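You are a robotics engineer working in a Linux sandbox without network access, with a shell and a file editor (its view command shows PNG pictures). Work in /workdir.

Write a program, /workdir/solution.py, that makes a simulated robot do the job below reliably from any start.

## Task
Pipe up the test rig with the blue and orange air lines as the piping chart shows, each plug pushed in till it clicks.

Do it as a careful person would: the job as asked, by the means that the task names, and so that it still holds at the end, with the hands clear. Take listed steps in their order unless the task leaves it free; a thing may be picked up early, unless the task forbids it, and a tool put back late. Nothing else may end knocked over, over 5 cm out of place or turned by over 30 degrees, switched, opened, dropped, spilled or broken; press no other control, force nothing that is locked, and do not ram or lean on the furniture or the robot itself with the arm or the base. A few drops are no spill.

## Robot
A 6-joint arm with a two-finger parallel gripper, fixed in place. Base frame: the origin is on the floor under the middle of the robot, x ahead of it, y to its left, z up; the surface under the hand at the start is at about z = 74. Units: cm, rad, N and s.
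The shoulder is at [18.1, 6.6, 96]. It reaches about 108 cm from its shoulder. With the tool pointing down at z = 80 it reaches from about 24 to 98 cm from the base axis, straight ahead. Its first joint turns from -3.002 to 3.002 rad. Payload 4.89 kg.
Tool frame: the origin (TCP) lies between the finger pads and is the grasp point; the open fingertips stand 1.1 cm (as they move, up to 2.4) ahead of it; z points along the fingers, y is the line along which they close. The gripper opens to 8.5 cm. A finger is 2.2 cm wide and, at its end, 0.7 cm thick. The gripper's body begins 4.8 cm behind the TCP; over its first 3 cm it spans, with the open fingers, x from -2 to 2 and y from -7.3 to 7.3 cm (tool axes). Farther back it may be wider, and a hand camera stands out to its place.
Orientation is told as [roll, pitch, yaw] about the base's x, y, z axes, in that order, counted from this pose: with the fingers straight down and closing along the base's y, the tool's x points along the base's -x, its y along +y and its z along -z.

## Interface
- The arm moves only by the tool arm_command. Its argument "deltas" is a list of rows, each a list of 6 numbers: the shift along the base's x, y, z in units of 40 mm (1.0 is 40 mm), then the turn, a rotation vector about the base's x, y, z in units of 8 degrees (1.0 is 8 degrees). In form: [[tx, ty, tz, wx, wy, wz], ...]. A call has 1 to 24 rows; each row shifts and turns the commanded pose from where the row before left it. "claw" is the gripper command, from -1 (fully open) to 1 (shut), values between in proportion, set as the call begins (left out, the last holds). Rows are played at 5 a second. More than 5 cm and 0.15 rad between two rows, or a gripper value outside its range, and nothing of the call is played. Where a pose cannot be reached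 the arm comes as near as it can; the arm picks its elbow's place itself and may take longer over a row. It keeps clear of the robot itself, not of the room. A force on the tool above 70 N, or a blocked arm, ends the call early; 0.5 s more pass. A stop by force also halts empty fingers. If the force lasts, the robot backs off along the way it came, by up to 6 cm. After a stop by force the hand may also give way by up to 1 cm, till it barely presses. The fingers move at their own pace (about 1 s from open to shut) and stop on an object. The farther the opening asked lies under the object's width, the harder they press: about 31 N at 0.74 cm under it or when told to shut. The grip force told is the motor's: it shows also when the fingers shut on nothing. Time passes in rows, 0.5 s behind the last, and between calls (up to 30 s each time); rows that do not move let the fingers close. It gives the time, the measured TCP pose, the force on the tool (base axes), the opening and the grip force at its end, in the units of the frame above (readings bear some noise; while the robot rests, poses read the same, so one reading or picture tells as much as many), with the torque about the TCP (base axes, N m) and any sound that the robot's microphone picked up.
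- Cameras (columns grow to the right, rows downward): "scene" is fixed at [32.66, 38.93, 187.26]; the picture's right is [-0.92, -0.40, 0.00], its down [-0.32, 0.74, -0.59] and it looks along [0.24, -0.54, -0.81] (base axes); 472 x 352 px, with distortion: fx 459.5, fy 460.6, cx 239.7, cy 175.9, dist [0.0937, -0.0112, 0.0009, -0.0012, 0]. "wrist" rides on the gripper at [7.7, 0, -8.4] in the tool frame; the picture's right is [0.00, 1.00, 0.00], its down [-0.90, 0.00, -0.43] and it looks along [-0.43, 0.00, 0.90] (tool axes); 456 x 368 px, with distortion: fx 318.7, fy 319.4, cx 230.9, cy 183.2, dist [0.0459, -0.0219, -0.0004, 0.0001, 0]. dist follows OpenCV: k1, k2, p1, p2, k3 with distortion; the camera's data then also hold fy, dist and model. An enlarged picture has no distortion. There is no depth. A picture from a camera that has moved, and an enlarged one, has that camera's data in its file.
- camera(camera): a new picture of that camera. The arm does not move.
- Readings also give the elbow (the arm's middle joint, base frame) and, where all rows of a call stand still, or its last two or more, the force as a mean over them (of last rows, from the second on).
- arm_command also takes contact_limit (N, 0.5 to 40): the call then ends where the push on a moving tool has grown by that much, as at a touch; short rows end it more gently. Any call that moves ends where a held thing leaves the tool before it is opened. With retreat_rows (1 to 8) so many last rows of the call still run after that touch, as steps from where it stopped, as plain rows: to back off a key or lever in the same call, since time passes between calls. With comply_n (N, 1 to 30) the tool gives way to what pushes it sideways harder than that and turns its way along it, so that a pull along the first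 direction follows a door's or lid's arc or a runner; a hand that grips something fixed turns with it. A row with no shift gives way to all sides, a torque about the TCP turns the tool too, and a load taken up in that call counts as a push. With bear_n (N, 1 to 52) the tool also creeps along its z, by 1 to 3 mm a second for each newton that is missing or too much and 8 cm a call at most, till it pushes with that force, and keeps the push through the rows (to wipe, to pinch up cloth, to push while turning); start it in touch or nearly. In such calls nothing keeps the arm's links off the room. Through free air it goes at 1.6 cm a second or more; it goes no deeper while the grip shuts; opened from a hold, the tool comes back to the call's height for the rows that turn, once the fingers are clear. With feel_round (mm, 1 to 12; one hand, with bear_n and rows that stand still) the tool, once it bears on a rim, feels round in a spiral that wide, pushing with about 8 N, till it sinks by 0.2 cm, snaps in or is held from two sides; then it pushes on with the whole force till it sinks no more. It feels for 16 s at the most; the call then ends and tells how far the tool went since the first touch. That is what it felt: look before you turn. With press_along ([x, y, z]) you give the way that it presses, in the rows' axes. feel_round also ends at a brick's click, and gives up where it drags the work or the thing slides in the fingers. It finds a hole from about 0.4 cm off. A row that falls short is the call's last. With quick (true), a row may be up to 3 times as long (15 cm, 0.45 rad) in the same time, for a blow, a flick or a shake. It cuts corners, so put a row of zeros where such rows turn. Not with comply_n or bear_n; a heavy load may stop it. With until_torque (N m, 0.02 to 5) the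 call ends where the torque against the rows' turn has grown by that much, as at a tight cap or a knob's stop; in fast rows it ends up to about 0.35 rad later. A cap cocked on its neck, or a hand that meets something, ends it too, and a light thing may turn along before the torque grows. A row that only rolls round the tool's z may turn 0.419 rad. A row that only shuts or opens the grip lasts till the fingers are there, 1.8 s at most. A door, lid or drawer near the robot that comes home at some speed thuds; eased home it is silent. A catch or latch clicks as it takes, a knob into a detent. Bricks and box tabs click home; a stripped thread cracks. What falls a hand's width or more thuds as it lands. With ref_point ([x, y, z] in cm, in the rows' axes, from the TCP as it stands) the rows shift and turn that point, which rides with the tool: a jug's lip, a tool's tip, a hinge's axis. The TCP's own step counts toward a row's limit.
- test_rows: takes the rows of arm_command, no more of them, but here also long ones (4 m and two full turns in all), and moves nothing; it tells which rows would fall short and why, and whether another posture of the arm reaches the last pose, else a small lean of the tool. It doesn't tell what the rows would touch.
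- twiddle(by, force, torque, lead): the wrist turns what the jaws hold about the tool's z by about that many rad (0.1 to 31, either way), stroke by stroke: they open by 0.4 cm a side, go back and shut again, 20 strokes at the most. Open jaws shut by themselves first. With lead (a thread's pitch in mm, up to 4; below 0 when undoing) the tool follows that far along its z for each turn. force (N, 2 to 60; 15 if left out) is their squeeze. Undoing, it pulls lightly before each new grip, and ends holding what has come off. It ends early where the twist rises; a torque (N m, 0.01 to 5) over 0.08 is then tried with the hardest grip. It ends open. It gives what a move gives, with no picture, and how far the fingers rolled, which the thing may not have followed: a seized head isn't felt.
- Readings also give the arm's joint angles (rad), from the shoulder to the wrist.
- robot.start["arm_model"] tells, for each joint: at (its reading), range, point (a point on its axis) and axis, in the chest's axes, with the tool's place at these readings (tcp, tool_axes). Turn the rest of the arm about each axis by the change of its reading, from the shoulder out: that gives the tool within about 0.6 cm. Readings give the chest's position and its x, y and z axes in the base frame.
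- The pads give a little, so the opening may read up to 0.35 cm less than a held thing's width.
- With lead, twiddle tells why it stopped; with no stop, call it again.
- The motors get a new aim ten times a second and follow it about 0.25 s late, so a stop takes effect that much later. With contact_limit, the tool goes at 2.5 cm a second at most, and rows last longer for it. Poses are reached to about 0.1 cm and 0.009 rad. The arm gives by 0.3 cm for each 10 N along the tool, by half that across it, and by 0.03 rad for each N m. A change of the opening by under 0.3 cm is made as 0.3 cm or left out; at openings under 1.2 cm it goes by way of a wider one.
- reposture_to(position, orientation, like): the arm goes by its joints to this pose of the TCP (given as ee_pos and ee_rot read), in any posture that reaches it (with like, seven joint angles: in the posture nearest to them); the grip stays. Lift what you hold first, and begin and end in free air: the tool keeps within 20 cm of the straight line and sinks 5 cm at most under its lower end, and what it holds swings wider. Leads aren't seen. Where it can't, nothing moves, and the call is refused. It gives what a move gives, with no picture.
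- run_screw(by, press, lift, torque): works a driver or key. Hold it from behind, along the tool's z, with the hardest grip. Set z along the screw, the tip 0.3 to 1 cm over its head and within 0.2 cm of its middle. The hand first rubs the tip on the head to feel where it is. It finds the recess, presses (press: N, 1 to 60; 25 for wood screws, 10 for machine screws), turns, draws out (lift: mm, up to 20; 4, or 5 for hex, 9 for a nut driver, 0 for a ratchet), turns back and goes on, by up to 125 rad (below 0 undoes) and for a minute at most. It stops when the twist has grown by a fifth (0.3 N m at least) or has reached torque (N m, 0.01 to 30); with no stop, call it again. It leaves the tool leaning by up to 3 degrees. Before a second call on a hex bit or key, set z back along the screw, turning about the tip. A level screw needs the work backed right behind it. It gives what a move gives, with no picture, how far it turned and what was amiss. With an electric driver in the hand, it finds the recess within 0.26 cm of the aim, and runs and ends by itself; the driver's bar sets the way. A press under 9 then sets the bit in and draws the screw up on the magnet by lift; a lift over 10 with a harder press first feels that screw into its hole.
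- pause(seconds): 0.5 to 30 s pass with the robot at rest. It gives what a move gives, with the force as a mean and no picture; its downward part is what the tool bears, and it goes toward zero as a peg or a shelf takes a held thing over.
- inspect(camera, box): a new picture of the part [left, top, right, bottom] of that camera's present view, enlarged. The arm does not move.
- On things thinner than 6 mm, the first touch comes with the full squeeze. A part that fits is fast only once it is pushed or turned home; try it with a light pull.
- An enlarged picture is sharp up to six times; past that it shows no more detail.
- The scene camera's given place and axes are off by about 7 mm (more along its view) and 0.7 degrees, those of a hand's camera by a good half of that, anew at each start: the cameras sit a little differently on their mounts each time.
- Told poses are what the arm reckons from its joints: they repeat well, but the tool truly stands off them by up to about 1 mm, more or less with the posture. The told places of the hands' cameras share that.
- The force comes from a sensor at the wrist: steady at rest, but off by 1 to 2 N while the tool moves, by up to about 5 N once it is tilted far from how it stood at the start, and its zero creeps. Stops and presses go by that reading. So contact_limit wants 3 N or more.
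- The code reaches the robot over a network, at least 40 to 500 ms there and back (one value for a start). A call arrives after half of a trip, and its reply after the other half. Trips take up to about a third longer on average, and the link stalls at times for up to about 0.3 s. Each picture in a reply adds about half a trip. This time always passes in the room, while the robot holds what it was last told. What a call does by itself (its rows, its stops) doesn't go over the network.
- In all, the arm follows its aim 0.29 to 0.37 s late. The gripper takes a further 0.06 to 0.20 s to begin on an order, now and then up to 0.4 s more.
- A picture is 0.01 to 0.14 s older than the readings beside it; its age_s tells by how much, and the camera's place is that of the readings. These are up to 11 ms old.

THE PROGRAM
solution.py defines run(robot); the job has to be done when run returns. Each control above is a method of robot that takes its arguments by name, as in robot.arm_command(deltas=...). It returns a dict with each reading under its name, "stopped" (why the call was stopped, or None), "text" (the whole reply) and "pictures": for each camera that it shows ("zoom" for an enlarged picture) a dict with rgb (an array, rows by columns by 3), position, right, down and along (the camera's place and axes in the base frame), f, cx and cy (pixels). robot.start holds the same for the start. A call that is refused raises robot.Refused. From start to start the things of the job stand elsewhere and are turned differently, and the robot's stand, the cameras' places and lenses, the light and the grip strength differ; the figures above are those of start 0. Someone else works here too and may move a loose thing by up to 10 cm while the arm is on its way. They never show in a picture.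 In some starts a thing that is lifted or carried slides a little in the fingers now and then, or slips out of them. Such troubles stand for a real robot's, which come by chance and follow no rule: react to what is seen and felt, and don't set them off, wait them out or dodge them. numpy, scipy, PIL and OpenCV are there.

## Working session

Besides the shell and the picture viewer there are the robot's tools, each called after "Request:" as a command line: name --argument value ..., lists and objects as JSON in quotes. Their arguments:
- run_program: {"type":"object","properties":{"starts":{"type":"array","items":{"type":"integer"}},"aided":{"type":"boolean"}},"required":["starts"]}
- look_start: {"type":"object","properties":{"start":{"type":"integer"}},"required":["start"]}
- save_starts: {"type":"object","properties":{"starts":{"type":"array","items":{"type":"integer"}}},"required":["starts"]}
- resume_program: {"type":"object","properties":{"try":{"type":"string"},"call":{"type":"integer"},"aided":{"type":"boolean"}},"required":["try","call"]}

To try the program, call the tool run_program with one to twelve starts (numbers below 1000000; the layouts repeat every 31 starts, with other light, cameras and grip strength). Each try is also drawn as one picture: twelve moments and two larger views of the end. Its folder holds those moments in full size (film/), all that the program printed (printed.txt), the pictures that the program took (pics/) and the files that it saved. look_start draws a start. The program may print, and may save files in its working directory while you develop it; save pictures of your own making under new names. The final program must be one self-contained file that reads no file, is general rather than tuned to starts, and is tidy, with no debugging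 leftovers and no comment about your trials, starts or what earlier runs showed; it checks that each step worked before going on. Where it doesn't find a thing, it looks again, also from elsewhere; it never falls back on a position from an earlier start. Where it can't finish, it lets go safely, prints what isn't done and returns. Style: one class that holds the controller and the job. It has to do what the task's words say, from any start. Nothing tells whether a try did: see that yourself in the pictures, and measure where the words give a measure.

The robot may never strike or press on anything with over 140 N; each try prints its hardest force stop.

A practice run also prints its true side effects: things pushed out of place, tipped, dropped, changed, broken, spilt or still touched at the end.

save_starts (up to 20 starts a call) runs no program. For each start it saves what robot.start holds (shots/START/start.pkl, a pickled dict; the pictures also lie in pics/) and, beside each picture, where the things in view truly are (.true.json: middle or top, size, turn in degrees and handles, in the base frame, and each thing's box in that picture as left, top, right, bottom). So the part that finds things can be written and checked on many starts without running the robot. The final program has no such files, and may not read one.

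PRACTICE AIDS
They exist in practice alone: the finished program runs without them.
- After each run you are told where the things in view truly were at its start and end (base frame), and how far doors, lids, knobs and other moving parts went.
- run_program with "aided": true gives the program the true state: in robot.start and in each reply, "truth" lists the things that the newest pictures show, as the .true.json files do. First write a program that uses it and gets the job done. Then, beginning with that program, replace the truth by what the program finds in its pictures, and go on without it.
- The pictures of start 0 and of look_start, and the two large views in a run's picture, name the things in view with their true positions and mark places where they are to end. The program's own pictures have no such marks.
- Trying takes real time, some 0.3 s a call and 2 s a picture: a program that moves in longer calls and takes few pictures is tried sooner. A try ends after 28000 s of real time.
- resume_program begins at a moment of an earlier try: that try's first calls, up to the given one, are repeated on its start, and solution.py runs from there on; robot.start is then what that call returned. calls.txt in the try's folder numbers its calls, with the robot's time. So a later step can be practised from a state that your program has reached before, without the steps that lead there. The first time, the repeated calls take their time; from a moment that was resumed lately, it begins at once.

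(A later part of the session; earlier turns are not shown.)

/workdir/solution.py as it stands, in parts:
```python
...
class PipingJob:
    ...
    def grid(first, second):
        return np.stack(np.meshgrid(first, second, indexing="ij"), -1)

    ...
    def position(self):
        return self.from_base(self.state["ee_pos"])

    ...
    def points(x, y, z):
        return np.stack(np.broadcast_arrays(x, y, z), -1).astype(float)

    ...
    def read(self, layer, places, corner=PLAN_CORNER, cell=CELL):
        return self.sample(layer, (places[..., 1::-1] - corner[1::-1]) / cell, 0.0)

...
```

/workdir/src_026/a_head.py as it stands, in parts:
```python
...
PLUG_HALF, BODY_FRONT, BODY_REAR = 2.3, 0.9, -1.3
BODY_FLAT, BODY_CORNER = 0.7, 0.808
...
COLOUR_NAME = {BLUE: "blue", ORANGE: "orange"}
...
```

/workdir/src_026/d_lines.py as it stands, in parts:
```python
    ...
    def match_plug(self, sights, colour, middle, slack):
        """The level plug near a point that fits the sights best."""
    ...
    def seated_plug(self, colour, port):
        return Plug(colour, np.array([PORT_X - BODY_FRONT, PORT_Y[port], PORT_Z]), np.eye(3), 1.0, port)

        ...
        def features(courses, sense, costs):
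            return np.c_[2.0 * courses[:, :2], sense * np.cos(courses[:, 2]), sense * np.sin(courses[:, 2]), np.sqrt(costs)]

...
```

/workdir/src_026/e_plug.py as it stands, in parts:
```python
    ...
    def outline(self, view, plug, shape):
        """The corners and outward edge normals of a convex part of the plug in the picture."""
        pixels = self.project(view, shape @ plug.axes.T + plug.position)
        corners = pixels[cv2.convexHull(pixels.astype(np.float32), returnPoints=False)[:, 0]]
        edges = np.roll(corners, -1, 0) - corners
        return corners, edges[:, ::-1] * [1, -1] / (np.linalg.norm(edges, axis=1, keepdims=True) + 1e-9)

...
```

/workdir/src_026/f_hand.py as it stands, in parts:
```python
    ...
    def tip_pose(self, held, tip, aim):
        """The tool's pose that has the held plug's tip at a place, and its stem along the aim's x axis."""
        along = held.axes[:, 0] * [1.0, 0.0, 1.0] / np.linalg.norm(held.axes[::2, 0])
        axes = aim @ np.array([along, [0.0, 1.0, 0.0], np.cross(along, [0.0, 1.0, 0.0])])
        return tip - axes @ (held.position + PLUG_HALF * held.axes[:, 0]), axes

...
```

```bash
cd /workdir && sed -n 810,1195p solution.py
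```

```text
        costs = np.maximum(2.0 - room, 0) + 0.1 * np.linalg.norm(places - near, axis=1) + np.maximum(3.0 - spare, 0)
        return places[costs.argmin()]

    def line_grip(self, spot):
        """The tool's pose that grips a line at a spot of its course, or None."""
        headings = sorted(self.wrap(spot[3] + np.array([0.0, np.pi])), key=abs)
        poses = (self.grip_pose(spot, heading, lean, max(spot[2] - 1.3, 0.12))
                 for lean, heading in product((0.0, 0.2, 0.4), headings))
        return next((pose for pose in poses if self.can_grip(*pose)), None)

    def pulls(self, line, index, boldness):
        """The straight pulls that can start at a step of a line's course, as (cost, shift, plug afterwards).

        The plug trails along the course. The fingers must keep off the lines that are plugged
        in: those would cling to the pads and be torn out.
        """
        spot, lengths = line.course[index], np.arange(1, 25) * TRACE_STEP
        fast, lying = self.anchored(line), self.obstacles(line, max(index + 8, 64))
        fingers = (spot[3], FINGER_HALF_WIDTH, LINE_OPENING / 2 + FINGER_THICKNESS)
        grip_cost = (6.0 * max(0.4 - self.gap(self.obstacles(line, index + 8), spot, *fingers), 0.0)
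                     + 3.0 * (1 - self.read(self.plan[line.plug.colour], line.course[index - 2:index + 3]).mean())
                     + abs(line.course[index + 2, 3] - line.course[index - 2, 3]) + 0.025 * index
                     + 1.5 * sum(np.linalg.norm(spot[:2] - other) < 1.5 for other in self.tried))
        ahead = line.course[0, :2] + np.outer(np.arange(9, 0, -1) * TRACE_STEP, line.plug.axes[:2, 0])
        tether = (len(line.course) - index) * TRACE_STEP - 3.0 if line.mate.port is not None else np.inf
        for swerve in (0.0, -0.4, 0.4, -0.9, 0.9):
            path = spot[:2] + np.outer(lengths, self.turn(spot[3] + swerve)[:2, 0])
            track = np.vstack([ahead, line.course[:index + 1, :2], path])
            tips, boots = track[1:25], track[10:34]
            places, headings = (tips + boots) / 2, np.arctan2(*(tips - boots).T[::-1])
            wanted = 1.2 + 0.4 * boldness + 0.015 * index + 0.04 * lengths
            costs = (grip_cost + 0.04 * lengths + 0.7 * swerve ** 2
                     + 8.0 * np.maximum(0.7 - np.minimum.accumulate(self.gap(fast, path, *fingers)), 0)
                     + 0.7 * np.maximum(0.2 - np.minimum.accumulate(self.gap(lying, path, *fingers)), 0)
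                     + 1.5 * np.maximum(wanted - self.room(lying, places, headings), 0)
                     + 2.0 * np.maximum(np.linalg.norm(path - line.course[-1, :2], axis=1) - tether, 0)
                     + np.maximum(TABLE_FRONT - path[:, 0], 0) + np.maximum(TABLE_FRONT + 8.0 - places[:, 0], 0)
                     + np.maximum(np.abs(places[:, 1]) - TABLE_SIDE + 10.0, 0) + np.maximum(places[:, 0] + 6.0, 0))
            for step in range(5 + 4 * boldness, len(lengths), 2):
                plug = Plug(line.plug.colour, np.r_[places[step], BODY_FLAT], self.turn(headings[step]))
                yield costs[step], np.r_[path[step] - spot[:2], 0.5], plug

    def plan_pull(self, line, port, boldness):
        """The grip on a line and the shift that best bring its plug into the open, or None."""
        grips = {index: pose for index in range(4, 52, 2) if (pose := self.line_grip(line.course[index]))}
        choices = [(*pull, grips[index]) for index in grips for pull in self.pulls(line, index, boldness)]
        best = (np.inf, None)
        for cost, shift, plug, (position, axes) in sorted(choices, key=lambda choice: choice[0]):
            if cost < best[0] and self.can_grip(position + shift, axes):
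                cost += 0.0 if self.can_grip(*self.body_grip(plug, next(self.port_tilts(port))[0])) else 3.0
                best = min(best, (cost, (position, axes, shift)), key=lambda choice: choice[0])
        return best[1]

    # ------------------------------------------------------------------ picking up and laying down

    def around(self, plug, back, front, side):
        return plug.position + self.grid([-back, front], [-side, side]) @ plug.axes[:, :2].T

    def examine(self, plug):
        """Looks at a loose plug from close by; gives its exact pose, or None where it is gone."""
        for lean in np.arange(0.0, 0.71, 0.1):
            position, axes = self.grip_pose(plug.position - 0.8 * plug.axes[:, 0], self.heading(plug), lean,
                                            HOVER + plug.position[2])
            if self.spare_reach(position, axes) > SPARE_REACH:
                break
        self.move(position, axes, rest=2, opening=FULL_OPENING)
        view = self.paint(self.look_at(self.around(plug, 5.5, 4.0, 4.0)))
        aloft = plug.position[2] > BODY_FLAT + 0.4
        seen = self.match_plug([[view]], plug.colour, plug.position if aloft else np.r_[plug.position[:2], BODY_FLAT], 0.9)
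        if seen.score < 0.25 or seen.axes[:, 0] @ plug.axes[:, 0] < 0.8:
            return None
        fits = [self.fit_plug(view, seen, DOUBT_ON_TABLE)]
        if aloft or fits[0].score < 0.8:
            fits += [self.fit_plug(view, seen._replace(axes=seen.axes @ self.turn(pitch=pitch)), DOUBT_ALOFT)
                     for pitch in (0.0, 0.3, -0.3, 0.6, -0.6)]
        best = max(fits, key=lambda fit: fit.score)
        return best if best.score > 0.6 else seen

    def in_tool(self, plug):
        return plug._replace(position=(plug.position - self.position) @ self.axes, axes=self.axes.T @ plug.axes)

    def in_room(self, held):
        return held._replace(position=self.position + self.axes @ held.position, axes=self.axes @ held.axes)

    def holding(self):
        return 1.15 < self.state["gripper_width"] < 1.8

    def let_go(self, opening=PLUG_OPENING):
        """Opens the fingers, wider once they are over the lines, and rises; gives way where a line pulls."""
        self.set_opening(opening)
        slack = self.force
        self.shift(-2.0 * self.axes[:, 2], rest=0, **GUARDED)
        for height, width in ((PORT_Z + 3.5, opening), (CLEAR_HEIGHT, 2 * PLUG_OPENING)):
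            for _ in range(6):
                if self.shift(max(height - self.position[2], 0.0) * UP, rest=0, opening=width, **GUARDED):
                    break
                pull = (self.force - slack) * [1.0, 1.0, 0.0]
                self.shift(3.0 * pull / (np.linalg.norm(pull) + 0.1) - min(self.position[2] / 10, 1.5) * UP, **GUARDED)

    def grip_at(self, position, axes, opening):
        """Comes down on a pose and shuts the fingers; draws back where something is in the way."""
        self.move(position + HOVER * UP, axes, rest=2, opening=opening)
        if not self.move(position, axes, rest=2, **GUARDED) and self.position[2] > position[2] + 0.25:
            self.let_go(opening)
            return False
        self.set_opening(0.0)
        return True

    def pick_up(self, plug, lean):
        """Grips a loose plug by its body; gives its pose in the tool's frame, or None."""
        free = self.force
        if not self.grip_at(*self.body_grip(plug, lean), PLUG_OPENING):
            return None
        if self.holding() and np.linalg.norm(self.force - free) < 6.0:
            return self.in_tool(plug)
        self.let_go()
        return None

    def carry_height(self):
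        """The height at which a held plug and the fingers pass over all lines."""
        return max(PORT_Z + 3.0, max(line.course[:, 2].max() for line in self.lines) + 2.0)

    def put_down(self, line, held):
        """Lays the held plug down where there is room, and lets go."""
        yaw, pitch, _ = self.angles(self.axes)
        axes = self.turn(np.clip(yaw, -1.2, 1.2), min(pitch, 0.0)) @ TOOL_DOWN
        place = self.free_place(line, self.in_room(held).position) - axes @ held.position
        high = self.carry_height() + FINGERTIP
        if self.move(np.r_[self.position[:2], high], rest=0, **GUARDED):
            self.move(np.r_[place[:2], high], axes, rest=0, **GUARDED)
        if self.position[0] > -6.0:
            self.move(np.r_[-6.0, self.position[1:]], rest=0, **GUARDED)
        self.move(np.r_[self.position[:2], max(place[2] + 0.2, FINGERTIP + 0.5)], **GUARDED)
        self.let_go()

    def turn_round(self, plug):
        """Turns a plug that points away from the rig toward it, gripping it the other way round."""
        heading = self.heading(plug)
        position, axes = self.grip_pose(plug.position, heading + np.pi, 0.0, max(plug.position[2] - 0.7, 0.12))
        swing = [self.turn(-angle * np.sign(heading)) @ axes for angle in (0.0, 0.7, 1.4)]
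        if abs(heading) < 1.5 or not all(self.can_grip(position, turned) for turned in swing):
            return False
        if self.grip_at(position, axes, PLUG_OPENING):
            if self.holding():
                self.move(position + 0.3 * UP, swing[-1], **GUARDED)
            self.let_go()
        return True

    def pull_clear(self, line, port, boldness):
        """Takes a line where it lies free and pulls its plug out into the open."""
        plan = self.plan_pull(line, port, boldness)
        if plan is None:
            return
        position, axes, shift = plan
        self.tried.append(position[:2])
        if not self.grip_at(position, axes, LINE_OPENING):
            return
        if self.state["gripper_width"] < 3 * LINE_RADIUS and not self.shift(shift, **GUARDED):
            self.move(position + 0.5 * UP, **GUARDED)
        self.let_go(LINE_OPENING)

    # ------------------------------------------------------------------ plugging in

    def tip(self, held):
        plug = self.in_room(held)
        return plug.position + PLUG_HALF * plug.axes[:, 0]

    def tip_pose(self, held, tip, aim):
        """The tool's pose that has the held plug's tip at a place, and its stem along the aim's x axis."""
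        along = held.axes[:, 0] * [1.0, 0.0, 1.0] / np.linalg.norm(held.axes[::2, 0])
        axes = aim @ np.array([along, [0.0, 1.0, 0.0], np.cross(along, [0.0, 1.0, 0.0])])
        return tip - axes @ (held.position + PLUG_HALF * held.axes[:, 0]), axes

    def measure_held(self, view, held):
        """The held plug's pose in the tool's frame; where it has slid, wider guesses are tried."""
        plug = self.in_room(held)
        best = plug._replace(score=0.0)
        for pitch, slide in product((0.0, 0.3, -0.3), (0.0, 0.5, -0.5, 1.0, -1.0)):
            guess = plug._replace(position=plug.position + plug.axes @ [0.7 * slide, 0.0, 0.7 * slide],
                                  axes=plug.axes @ self.turn(pitch=pitch))
            best = max(best, self.fit_plug(view, guess, DOUBT_IN_HAND, half_width=0.66), key=lambda fit: fit.score)
            if best.score > 0.9:
                break
        return self.in_tool(best)

    def measure_port(self, view, port):
        """The middle of a port's mouth, as this picture shows it."""
        cell, pad = 0.02, 17
        radius = np.linalg.norm(self.grid(*[np.arange(-23, 24) * cell] * 2), axis=2)
        pattern = np.clip((radius - BORE_RADIUS) / 0.04, -1, 1) * (np.abs(radius - BORE_RADIUS) < 0.14)
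        window = self.grid(*[np.arange(-23 - pad, 24 + pad) * cell] * 2)
        points = self.points(PORT_X, PORT_Y[port] + window[..., 0], PORT_Z + window[..., 1])
        patch = self.sample(view.rgb.mean(2), self.project(view, points), 128.0)
        score = cv2.matchTemplate(patch, pattern.astype(np.float32), cv2.TM_CCOEFF_NORMED)
        peak = np.array(np.unravel_index(score.argmax(), score.shape))
        offset = (peak - pad) * cell if score.max() > 0.4 and np.abs(peak - pad).max() < pad else np.zeros(2)
        return np.array([PORT_X, PORT_Y[port] + offset[0], PORT_Z + offset[1]])

    def push_in(self, held, mouth, aim):
        """Tries the stem at one spot and, where it enters, pushes on; tells whether it clicked."""
        before = mouth - 0.35 * INWARD
        for _ in range(3):
            self.move(*self.tip_pose(held, before, aim), step=0.5, rest=2)
            if np.linalg.norm((self.tip(held) - before)[1:]) < 0.06:
                break
        free, self.sounds = self.force, []
        self.shift(INWARD * (mouth[0] + 0.45 - self.tip(held)[0]), step=0.17, rest=3)
        clicked = False
        for limit in PUSH_FORCES:
            push, depth = (free - self.force)[0], self.tip(held)[0] - mouth[0]
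            enough = 7.0 if clicked else np.interp(depth, [0.2, 0.7], [7.0, PUSH_FORCES[-1] - 2.0])
            if push > enough or not self.holding():
                break
            self.shift(INWARD * max(((14.0 if clicked else limit) - push) / ARM_STIFFNESS, 0.1), step=0.15, rest=3)
            clicked = any("snap" in sound for sound in self.sounds)
        self.shift(-INWARD * max((free - self.force)[0], 0.0) / ARM_STIFFNESS, step=0.2)
        return clicked

    def plug_in(self, line, held, port, roll):
        """Carries the held plug to its port and pushes it in till it clicks; else lays it down again."""
        standoff = np.array([PORT_X - 1.4, PORT_Y[port], PORT_Z])
        above = np.array([PORT_X - 2.0, PORT_Y[port], self.carry_height()])
        aim = self.turn(roll=roll) @ self.turn(pitch=-NOSE_UP)
        self.clicked.discard(port)
        arrived = (self.shift(UP * (above[2] - self.tip(held)[2]), rest=0, **GUARDED) and self.holding()
                   and self.move(*self.tip_pose(held, above, aim), rest=0, **GUARDED))
        misses = 0
        for _ in range(len(SEARCH) if arrived else 0):
            if not (self.holding() and self.move(*self.tip_pose(held, standoff, aim), rest=3, **GUARDED)):
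                break
            view = self.look_at(self.around(self.in_room(held), 3.8, 5.2, 1.5))
            seen = self.measure_held(view, held)
            if seen.score < 0.6:
                break
            if np.linalg.norm(seen.position - held.position) > 0.12:
                misses = 0
            left, higher, nose_up = SEARCH[misses]
            held, mouth = seen, self.measure_port(view, port) + [0.0, left, higher]
            seat = self.tip_pose(held, mouth + STEM_LENGTH * INWARD, aim)
            if self.collides(*seat, 0.05, skip=port) or self.spare_reach(*seat) < 0.3:
                break
            if self.push_in(held, mouth, aim @ self.turn(pitch=-nose_up)):
                self.clicked.add(port)
                self.let_go()
                return True
            misses += 1
            self.shift(INWARD * (standoff[0] - self.tip(held)[0]), step=0.4)
        if self.holding():
            self.put_down(line, held)
        else:
            self.let_go()
        return False

    def unplug(self, line):
        """Draws a line's plug out of its port and lays it on the table."""
        lean, roll = next(self.port_tilts(line.plug.port))
        axes = self.turn(roll=roll) @ self.turn(pitch=-lean) @ TOOL_DOWN
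        position = line.plug.position + (lean - 1.0) * INWARD - (FINGERTIP - 0.4) * axes[:, 2]
        if self.grip_at(position, axes, PLUG_OPENING):
            held = self.in_tool(line.plug)
            self.shift(-2.5 * INWARD, step=0.25)
            self.clicked.discard(line.plug.port)
            self.put_down(line, held)

    # ------------------------------------------------------------------ the job

    def finished_wires(self):
        seated = [(a.colour, *sorted((a.port, b.port))) for a, b, _ in self.lines if {a.port, b.port} <= self.clicked]
        return [wire for wire in self.wiring if wire in seated]

    def from_left(self, line):
        """The line, starting at the plug that has to go into the left port if it is not to curl."""
        turning = line.course[-1, 3] - line.course[0, 3] - self.heading(line.mate) + self.heading(line.plug)
        return line if turning > 0 else self.reversed_line(line)

    @staticmethod
    def loop_of(wire):
        """Discs along the loop that a line will make between a wire's two ports."""
        left, right = PORT_Y[list(wire[1:])]
        angles = np.linspace(0, np.pi, 60)
        depth = 22.0 - 0.39 * (left - right)
        y = (left + right) / 2 + (left - right) / 2 * np.cos(angles) * (0.75 + 0.25 * np.abs(np.cos(angles)))
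        return np.c_[-3.5 - depth * np.sin(angles), y, np.full(len(y), 0.6)]

    def plan_order(self):
        """The loose lines with their wires, in the order that leaves the fewest plugs covered."""
        def covered(line, discs):
            rooms = [self.room(discs, plug.position, self.heading(plug)) for plug in line[:2]]
            return np.sum(1 / (1 + np.exp(1.5 * (np.array(rooms) - 0.5))))

        lines = [self.from_left(line) for line in self.lines if line.plug.port is None and line.mate.port is None]
        wires = [wire for wire in self.wiring if not set(wire[1:]) & set(self.occupied)]
        under_line = [[covered(line, self.discs(other)) for other in lines] for line in lines]
        under_loop = [[covered(line, self.loop_of(wire)) for wire in wires] for line in lines]

        @cache
        def best(lines_left, wires_left):
            plans = []
            for i, k in product(lines_left, wires_left):
                if lines[i].plug.colour == wires[k][0]:
                    ways = [plug.position[1] - PORT_Y[port] for plug, port in zip(lines[i], wires[k][1:])]
                    cost, rest = best(lines_left - {i}, wires_left - {k})
                    cost += np.sum(np.square(ways)) / 500 + sum(
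                        0.7 * under_line[i][other] + under_loop[other][k] for other in lines_left - {i})
                    plans.append((cost, [(lines[i], wires[k])] + rest))
            return min(plans, key=lambda plan: plan[0], default=(0.0, []))

        return best(frozenset(range(len(lines))), frozenset(range(len(wires))))[1]

    def open_steps(self):
        """The moves that are open, as (cost, line, port for its first plug); a port of None unplugs."""
        partner = {port: a + b - port for _, a, b in self.wiring for port in (a, b)}
        steps = []
        for line in self.lines + [self.reversed_line(line) for line in self.lines]:
            plug, mate, _ = line
            if plug.port is not None and plug.port not in self.clicked:
                steps.append((-30.0, line, None))
            elif mate.port is not None and plug.port is None and partner[mate.port] not in self.occupied:
                steps.append((-10.0, line, partner[mate.port]))
            elif plug.port is not None and mate.port != partner[plug.port] and partner[plug.port] in self.occupied:
                steps.append((20.0, line, None))
            elif plug.port is not None and mate.port not in (None, partner[plug.port]):
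                steps.append((20.0, line, None))
        for rank, (line, wire) in enumerate(self.plan_order()):
            for end, port in zip((line, self.reversed_line(line)), wire[1:]):
                steps.append((2.0 * rank + 0.02 * abs(end.plug.position[1] - PORT_Y[port]), end, port))
        return steps

    def lies_free(self, line, plug, attempts):
        """Whether a plug has room for the fingers; the demand sinks with each pull that has not helped."""
        pulls = len(list(takewhile(lambda attempt: attempt == "pull", reversed(attempts))))
        return (self.room(self.obstacles(line, 12), plug.position, self.heading(plug)) > 0.1 - 0.45 * pulls
                and not self.pinned(line, plug, attempts))

    def pinned(self, line, plug, attempts):
        """Whether a line that is plugged in runs across a plug, or close along it."""
        where = (self.anchored(line), plug.position, self.heading(plug))
        return len(attempts) < 10 and (self.room(*where) < -0.85 or self.gap(*where, PLUG_HALF - 0.2, 0.0) < -0.1)

    def connect(self, line, port):
        """One attempt to bring a line's first plug into its port, or to make room for that."""
        plug, attempts = line.plug, self.attempts[port]
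        free = plug.score > 0 and attempts[-2:] != ["pick"] * 2 and self.lies_free(line, plug, attempts)
        if free and self.tilt_for(plug, port):
            attempts.append("pick")
            seen = self.examine(plug)
            tilt = seen and not self.pinned(line, seen, attempts) and self.tilt_for(seen, port)
            held = tilt and self.pick_up(seen, tilt[0])
            if held and self.plug_in(line, held, port, tilt[1]):
                attempts.clear()
                self.memory = [tuple(self.seated_plug(end.colour, port) if end is plug else end for end in ends)
                               for ends in self.memory]
        elif free and attempts[-1:] != ["turn"] and self.turn_round(plug):
            attempts.append("turn")
        else:
            self.pull_clear(line, port, attempts.count("pull") % 3)
            attempts.append("pull")

    def run(self):
        if not self.find_rig():
            print("Not done: the test rig was not found; nothing is piped up.")
            return
        if not self.read_chart():
            print("Not done: the piping chart could not be read; nothing is piped up.")
            return
        self.survey()
        for _ in range(MAX_ROUNDS):
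            steps = self.open_steps()
            if not steps:
                break
            _, line, port = min(steps, key=lambda step: step[0] + 15.0 * (len(self.attempts[step[2]]) // 5))
            if port is None:
                self.unplug(line)
            else:
                self.connect(line, port)
            self.survey()
        for colour, a, b in self.wiring:
            if (colour, a, b) not in self.finished_wires():
                print(f"Not done: the {COLOUR_NAME[colour]} line between ports {a + 1} and {b + 1}, counted from the left.")


def run(robot):
    PipingJob(robot).run()
```

```bash
cd /workdir && python3 - <<'E'
import ast,re,collections
s=open('solution.py').read()
t=ast.parse(s)
names=collections.Counter()
for n in ast.walk(t):
    if isinstance(n,ast.Name) and isinstance(n.ctx,ast.Load): names[n.id]+=1
    if isinstance(n,ast.Attribute) and isinstance(n.ctx,ast.Load): names['.'+n.attr]+=1
for n in t.body:
    if isinstance(n,(ast.Import,ast.ImportFrom)):
        for a in n.names:
            k=a.asname or a.name
            if not names[k]: print('unused import',k)
    if isinstance(n,ast.Assign):
        for x in ast.walk(n):
            if isinstance(x,ast.Name) and isinstance(x.ctx,ast.Store) and x.id.isupper() and not names[x.id]: print('unused const',x.id)
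    if isinstance(n,ast.ClassDef):
        for f in n.body:
            if isinstance(f,ast.FunctionDef):
                if not names['.'+f.name] and not f.name.startswith('__'): print('unused method',f.name)
                st={x.id for x in ast.walk(f) if isinstance(x,ast.Name) and isinstance(x.ctx,ast.Store)}|{a.arg for a in f.args.args}
                ld={x.id for x in ast.walk(f) if isinstance(x,ast.Name) and isinstance(x.ctx,ast.Load)}
                u=st-ld-{'_'}
                if u: print(f.name,'unused locals',u)
                for x in ast.walk(f):
                    if isinstance(x,ast.Attribute) and isinstance(x.ctx,ast.Store) and not names['.'+x.attr]: print('unused attr',x.attr)
print('max line',max(map(len,s.splitlines())))
print([l for l in s.splitlines() if re.search(r'open\(|pickle|print\(|truth',l)])
E
```

```text
unused const BODY_REAR
seated_plug unused locals {'self'}
tip_pose unused locals {'self'}
max line 128
['            print("Not done: the test rig was not found; nothing is piped up.")', '            print("Not done: the piping chart could not be read; nothing is piped up.")', '                print(f"Not done: the {COLOUR_NAME[colour]} line between ports {a + 1} and {b + 1}, counted from the left.")']
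```

```bash
cd /workdir && awk 'length>120{print FILENAME": "FNR": "$0}' src/[a-y]_*.py; grep -n "BODY_REAR" src/*.py; grep -n "def seated_plug\|def tip_pose" src/*.py; cat build.sh
```

```text
src/d_lines.py: 140:             return np.c_[2.0 * courses[:, :2], sense * np.cos(courses[:, 2]), sense * np.sin(courses[:, 2]), np.sqrt(costs)]
src/d_lines.py: 143:         entries = np.array([(step, index) for step in range(half - 16, len(inward)) for index in range(len(inward[step]))])
src/d_lines.py: 145:         costs = courses[:, 3] + np.maximum(-0.2 * extra, 0) + np.maximum(0.5 * (-extra - 3.0), 2.0 * (extra - 2.0)).clip(0)
src/d_lines.py: 146:         distances, nearest = KDTree(features(courses, -2.5, costs)).query(features(outward[half], 2.5, 0 * outward[half][:, 3]))
src/e_plug.py: 18:         strip = self.outline(view, plug, np.c_[self.grid([-4.0, 3.0], [-half_width, half_width]).reshape(-1, 2), np.zeros(4)])
src/f_hand.py: 81:         places = self.grid(np.arange(-22.0, -8.0), np.clip(near[1], -22.0, 22.0) + np.arange(-10.0, 10.1)).reshape(-1, 2)
src/f_hand.py: 153:         seen = self.match_plug([[view]], plug.colour, plug.position if aloft else np.r_[plug.position[:2], BODY_FLAT], 0.9)
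src/g_job.py: 115:                 print(f"Not done: the {COLOUR_NAME[colour]} line between ports {a + 1} and {b + 1}, counted from the left.")
src/a_head.py:44:PLUG_HALF, BODY_FRONT, BODY_REAR = 2.3, 0.9, -1.3
src/d_lines.py:74:    def seated_plug(self, colour, port):
src/f_hand.py:252:    def tip_pose(self, held, tip, aim):
#!/bin/bash
cd /workdir; cat src/[a-y]_*.py ${1:-src/z_main.py} > solution.py
```

```bash
cd /workdir && python3 - <<'E'
def rep(f,a,b):
    s=open(f).read(); assert s.count(a)==1,(f,a); open(f,'w').write(s.replace(a,b))
rep('src/a_head.py',"PLUG_HALF, BODY_FRONT, BODY_REAR = 2.3, 0.9, -1.3","PLUG_HALF, BODY_FRONT = 2.3, 0.9")
rep('src/d_lines.py',"    def seated_plug(self, colour, port):","    @staticmethod\n    def seated_plug(colour, port):")
rep('src/f_hand.py',"    def tip_pose(self, held, tip, aim):","    @staticmethod\n    def tip_pose(held, tip, aim):")
rep('src/d_lines.py',"""            return np.c_[2.0 * courses[:, :2], sense * np.cos(courses[:, 2]), sense * np.sin(courses[:, 2]), np.sqrt(costs)]
""","""            headings = courses[:, 2]
            return np.c_[2.0 * courses[:, :2], sense * np.cos(headings), sense * np.sin(headings), np.sqrt(costs)]
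""")
rep('src/d_lines.py',"""        entries = np.array([(step, index) for step in range(half - 16, len(inward)) for index in range(len(inward[step]))])
""","""        entries = np.array([(step, index) for step in range(half - 16, len(inward))
                            for index in range(len(inward[step]))])
""")
rep('src/d_lines.py',"""        costs = courses[:, 3] + np.maximum(-0.2 * extra, 0) + np.maximum(0.5 * (-extra - 3.0), 2.0 * (extra - 2.0)).clip(0)
        distances, nearest = KDTree(features(courses, -2.5, costs)).query(features(outward[half], 2.5, 0 * outward[half][:, 3]))
""","""        off_length = np.maximum(0.5 * (-extra - 3.0), 2.0 * (extra - 2.0)).clip(0)
        tree = KDTree(features(courses, -2.5, courses[:, 3] + np.maximum(-0.2 * extra, 0) + off_length))
        distances, nearest = tree.query(features(outward[half], 2.5, np.zeros(len(outward[half]))))
""")
rep('src/e_plug.py',"""        strip = self.outline(view, plug, np.c_[self.grid([-4.0, 3.0], [-half_width, half_width]).reshape(-1, 2), np.zeros(4)])
""","""        strip = self.outline(view, plug, self.points([-4.0, -4.0, 3.0, 3.0], [-half_width, half_width] * 2, 0.0))
""")
rep('src/f_hand.py',"""        places = self.grid(np.arange(-22.0, -8.0), np.clip(near[1], -22.0, 22.0) + np.arange(-10.0, 10.1)).reshape(-1, 2)
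""","""        across = np.clip(near[1], -22.0, 22.0) + np.arange(-10.0, 10.1)
        places = self.grid(np.arange(-22.0, -8.0), across).reshape(-1, 2)
""")
rep('src/f_hand.py',"""        seen = self.match_plug([[view]], plug.colour, plug.position if aloft else np.r_[plug.position[:2], BODY_FLAT], 0.9)
""","""        middle = plug.position if aloft else np.r_[plug.position[:2], BODY_FLAT]
        seen = self.match_plug([[view]], plug.colour, middle, 0.9)
""")
rep('src/g_job.py',"""                print(f"Not done: the {COLOUR_NAME[colour]} line between ports {a + 1} and {b + 1}, counted from the left.")
""","""                print(f"Not done: the {COLOUR_NAME[colour]} line between ports {a + 1} and {b + 1} from the left.")
""")
E
./build.sh && python3 -c "import ast;ast.parse(open('solution.py').read())" && awk 'length>120' solution.py | wc -l; diff -r src src_026 | grep -c '^[<>]'; cp -r src src_028; cp solution.py solution_028.py; md5sum solution.py
python3 - <<'E'
used=list(range(19))+[21]+list(range(50,62))+list(range(100,111))+[113,124,125,128,129,132,134,136,140,143,144,147,151]
import collections
c=collections.Counter(u%31 for u in used)
print(sorted((c[k],k) for k in range(31)))
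print('027',[u%31 for u in [124,125,128,129,132,134,136,140,143,144,147,151]])
print('026',[u%31 for u in list(range(100,111))+[113]])
E
```

```text
0
29
57d4e2a62d5ecf9ffd967817cbf0373e  solution.py
[(1, 2), (1, 3), (1, 6), (1, 18), (1, 22), (1, 24), (1, 25), (1, 26), (1, 28), (1, 29), (1, 30), (2, 0), (2, 1), (2, 4), (2, 5), (2, 7), (2, 9), (2, 11), (2, 13), (2, 14), (2, 15), (2, 17), (2, 19), (2, 21), (2, 23), (2, 27), (3, 8), (3, 10), (3, 12), (3, 16), (3, 20)]
027 [0, 1, 4, 5, 8, 10, 12, 16, 19, 20, 23, 27]
026 [7, 8, 9, 10, 11, 12, 13, 14, 15, 16, 17, 20]
```

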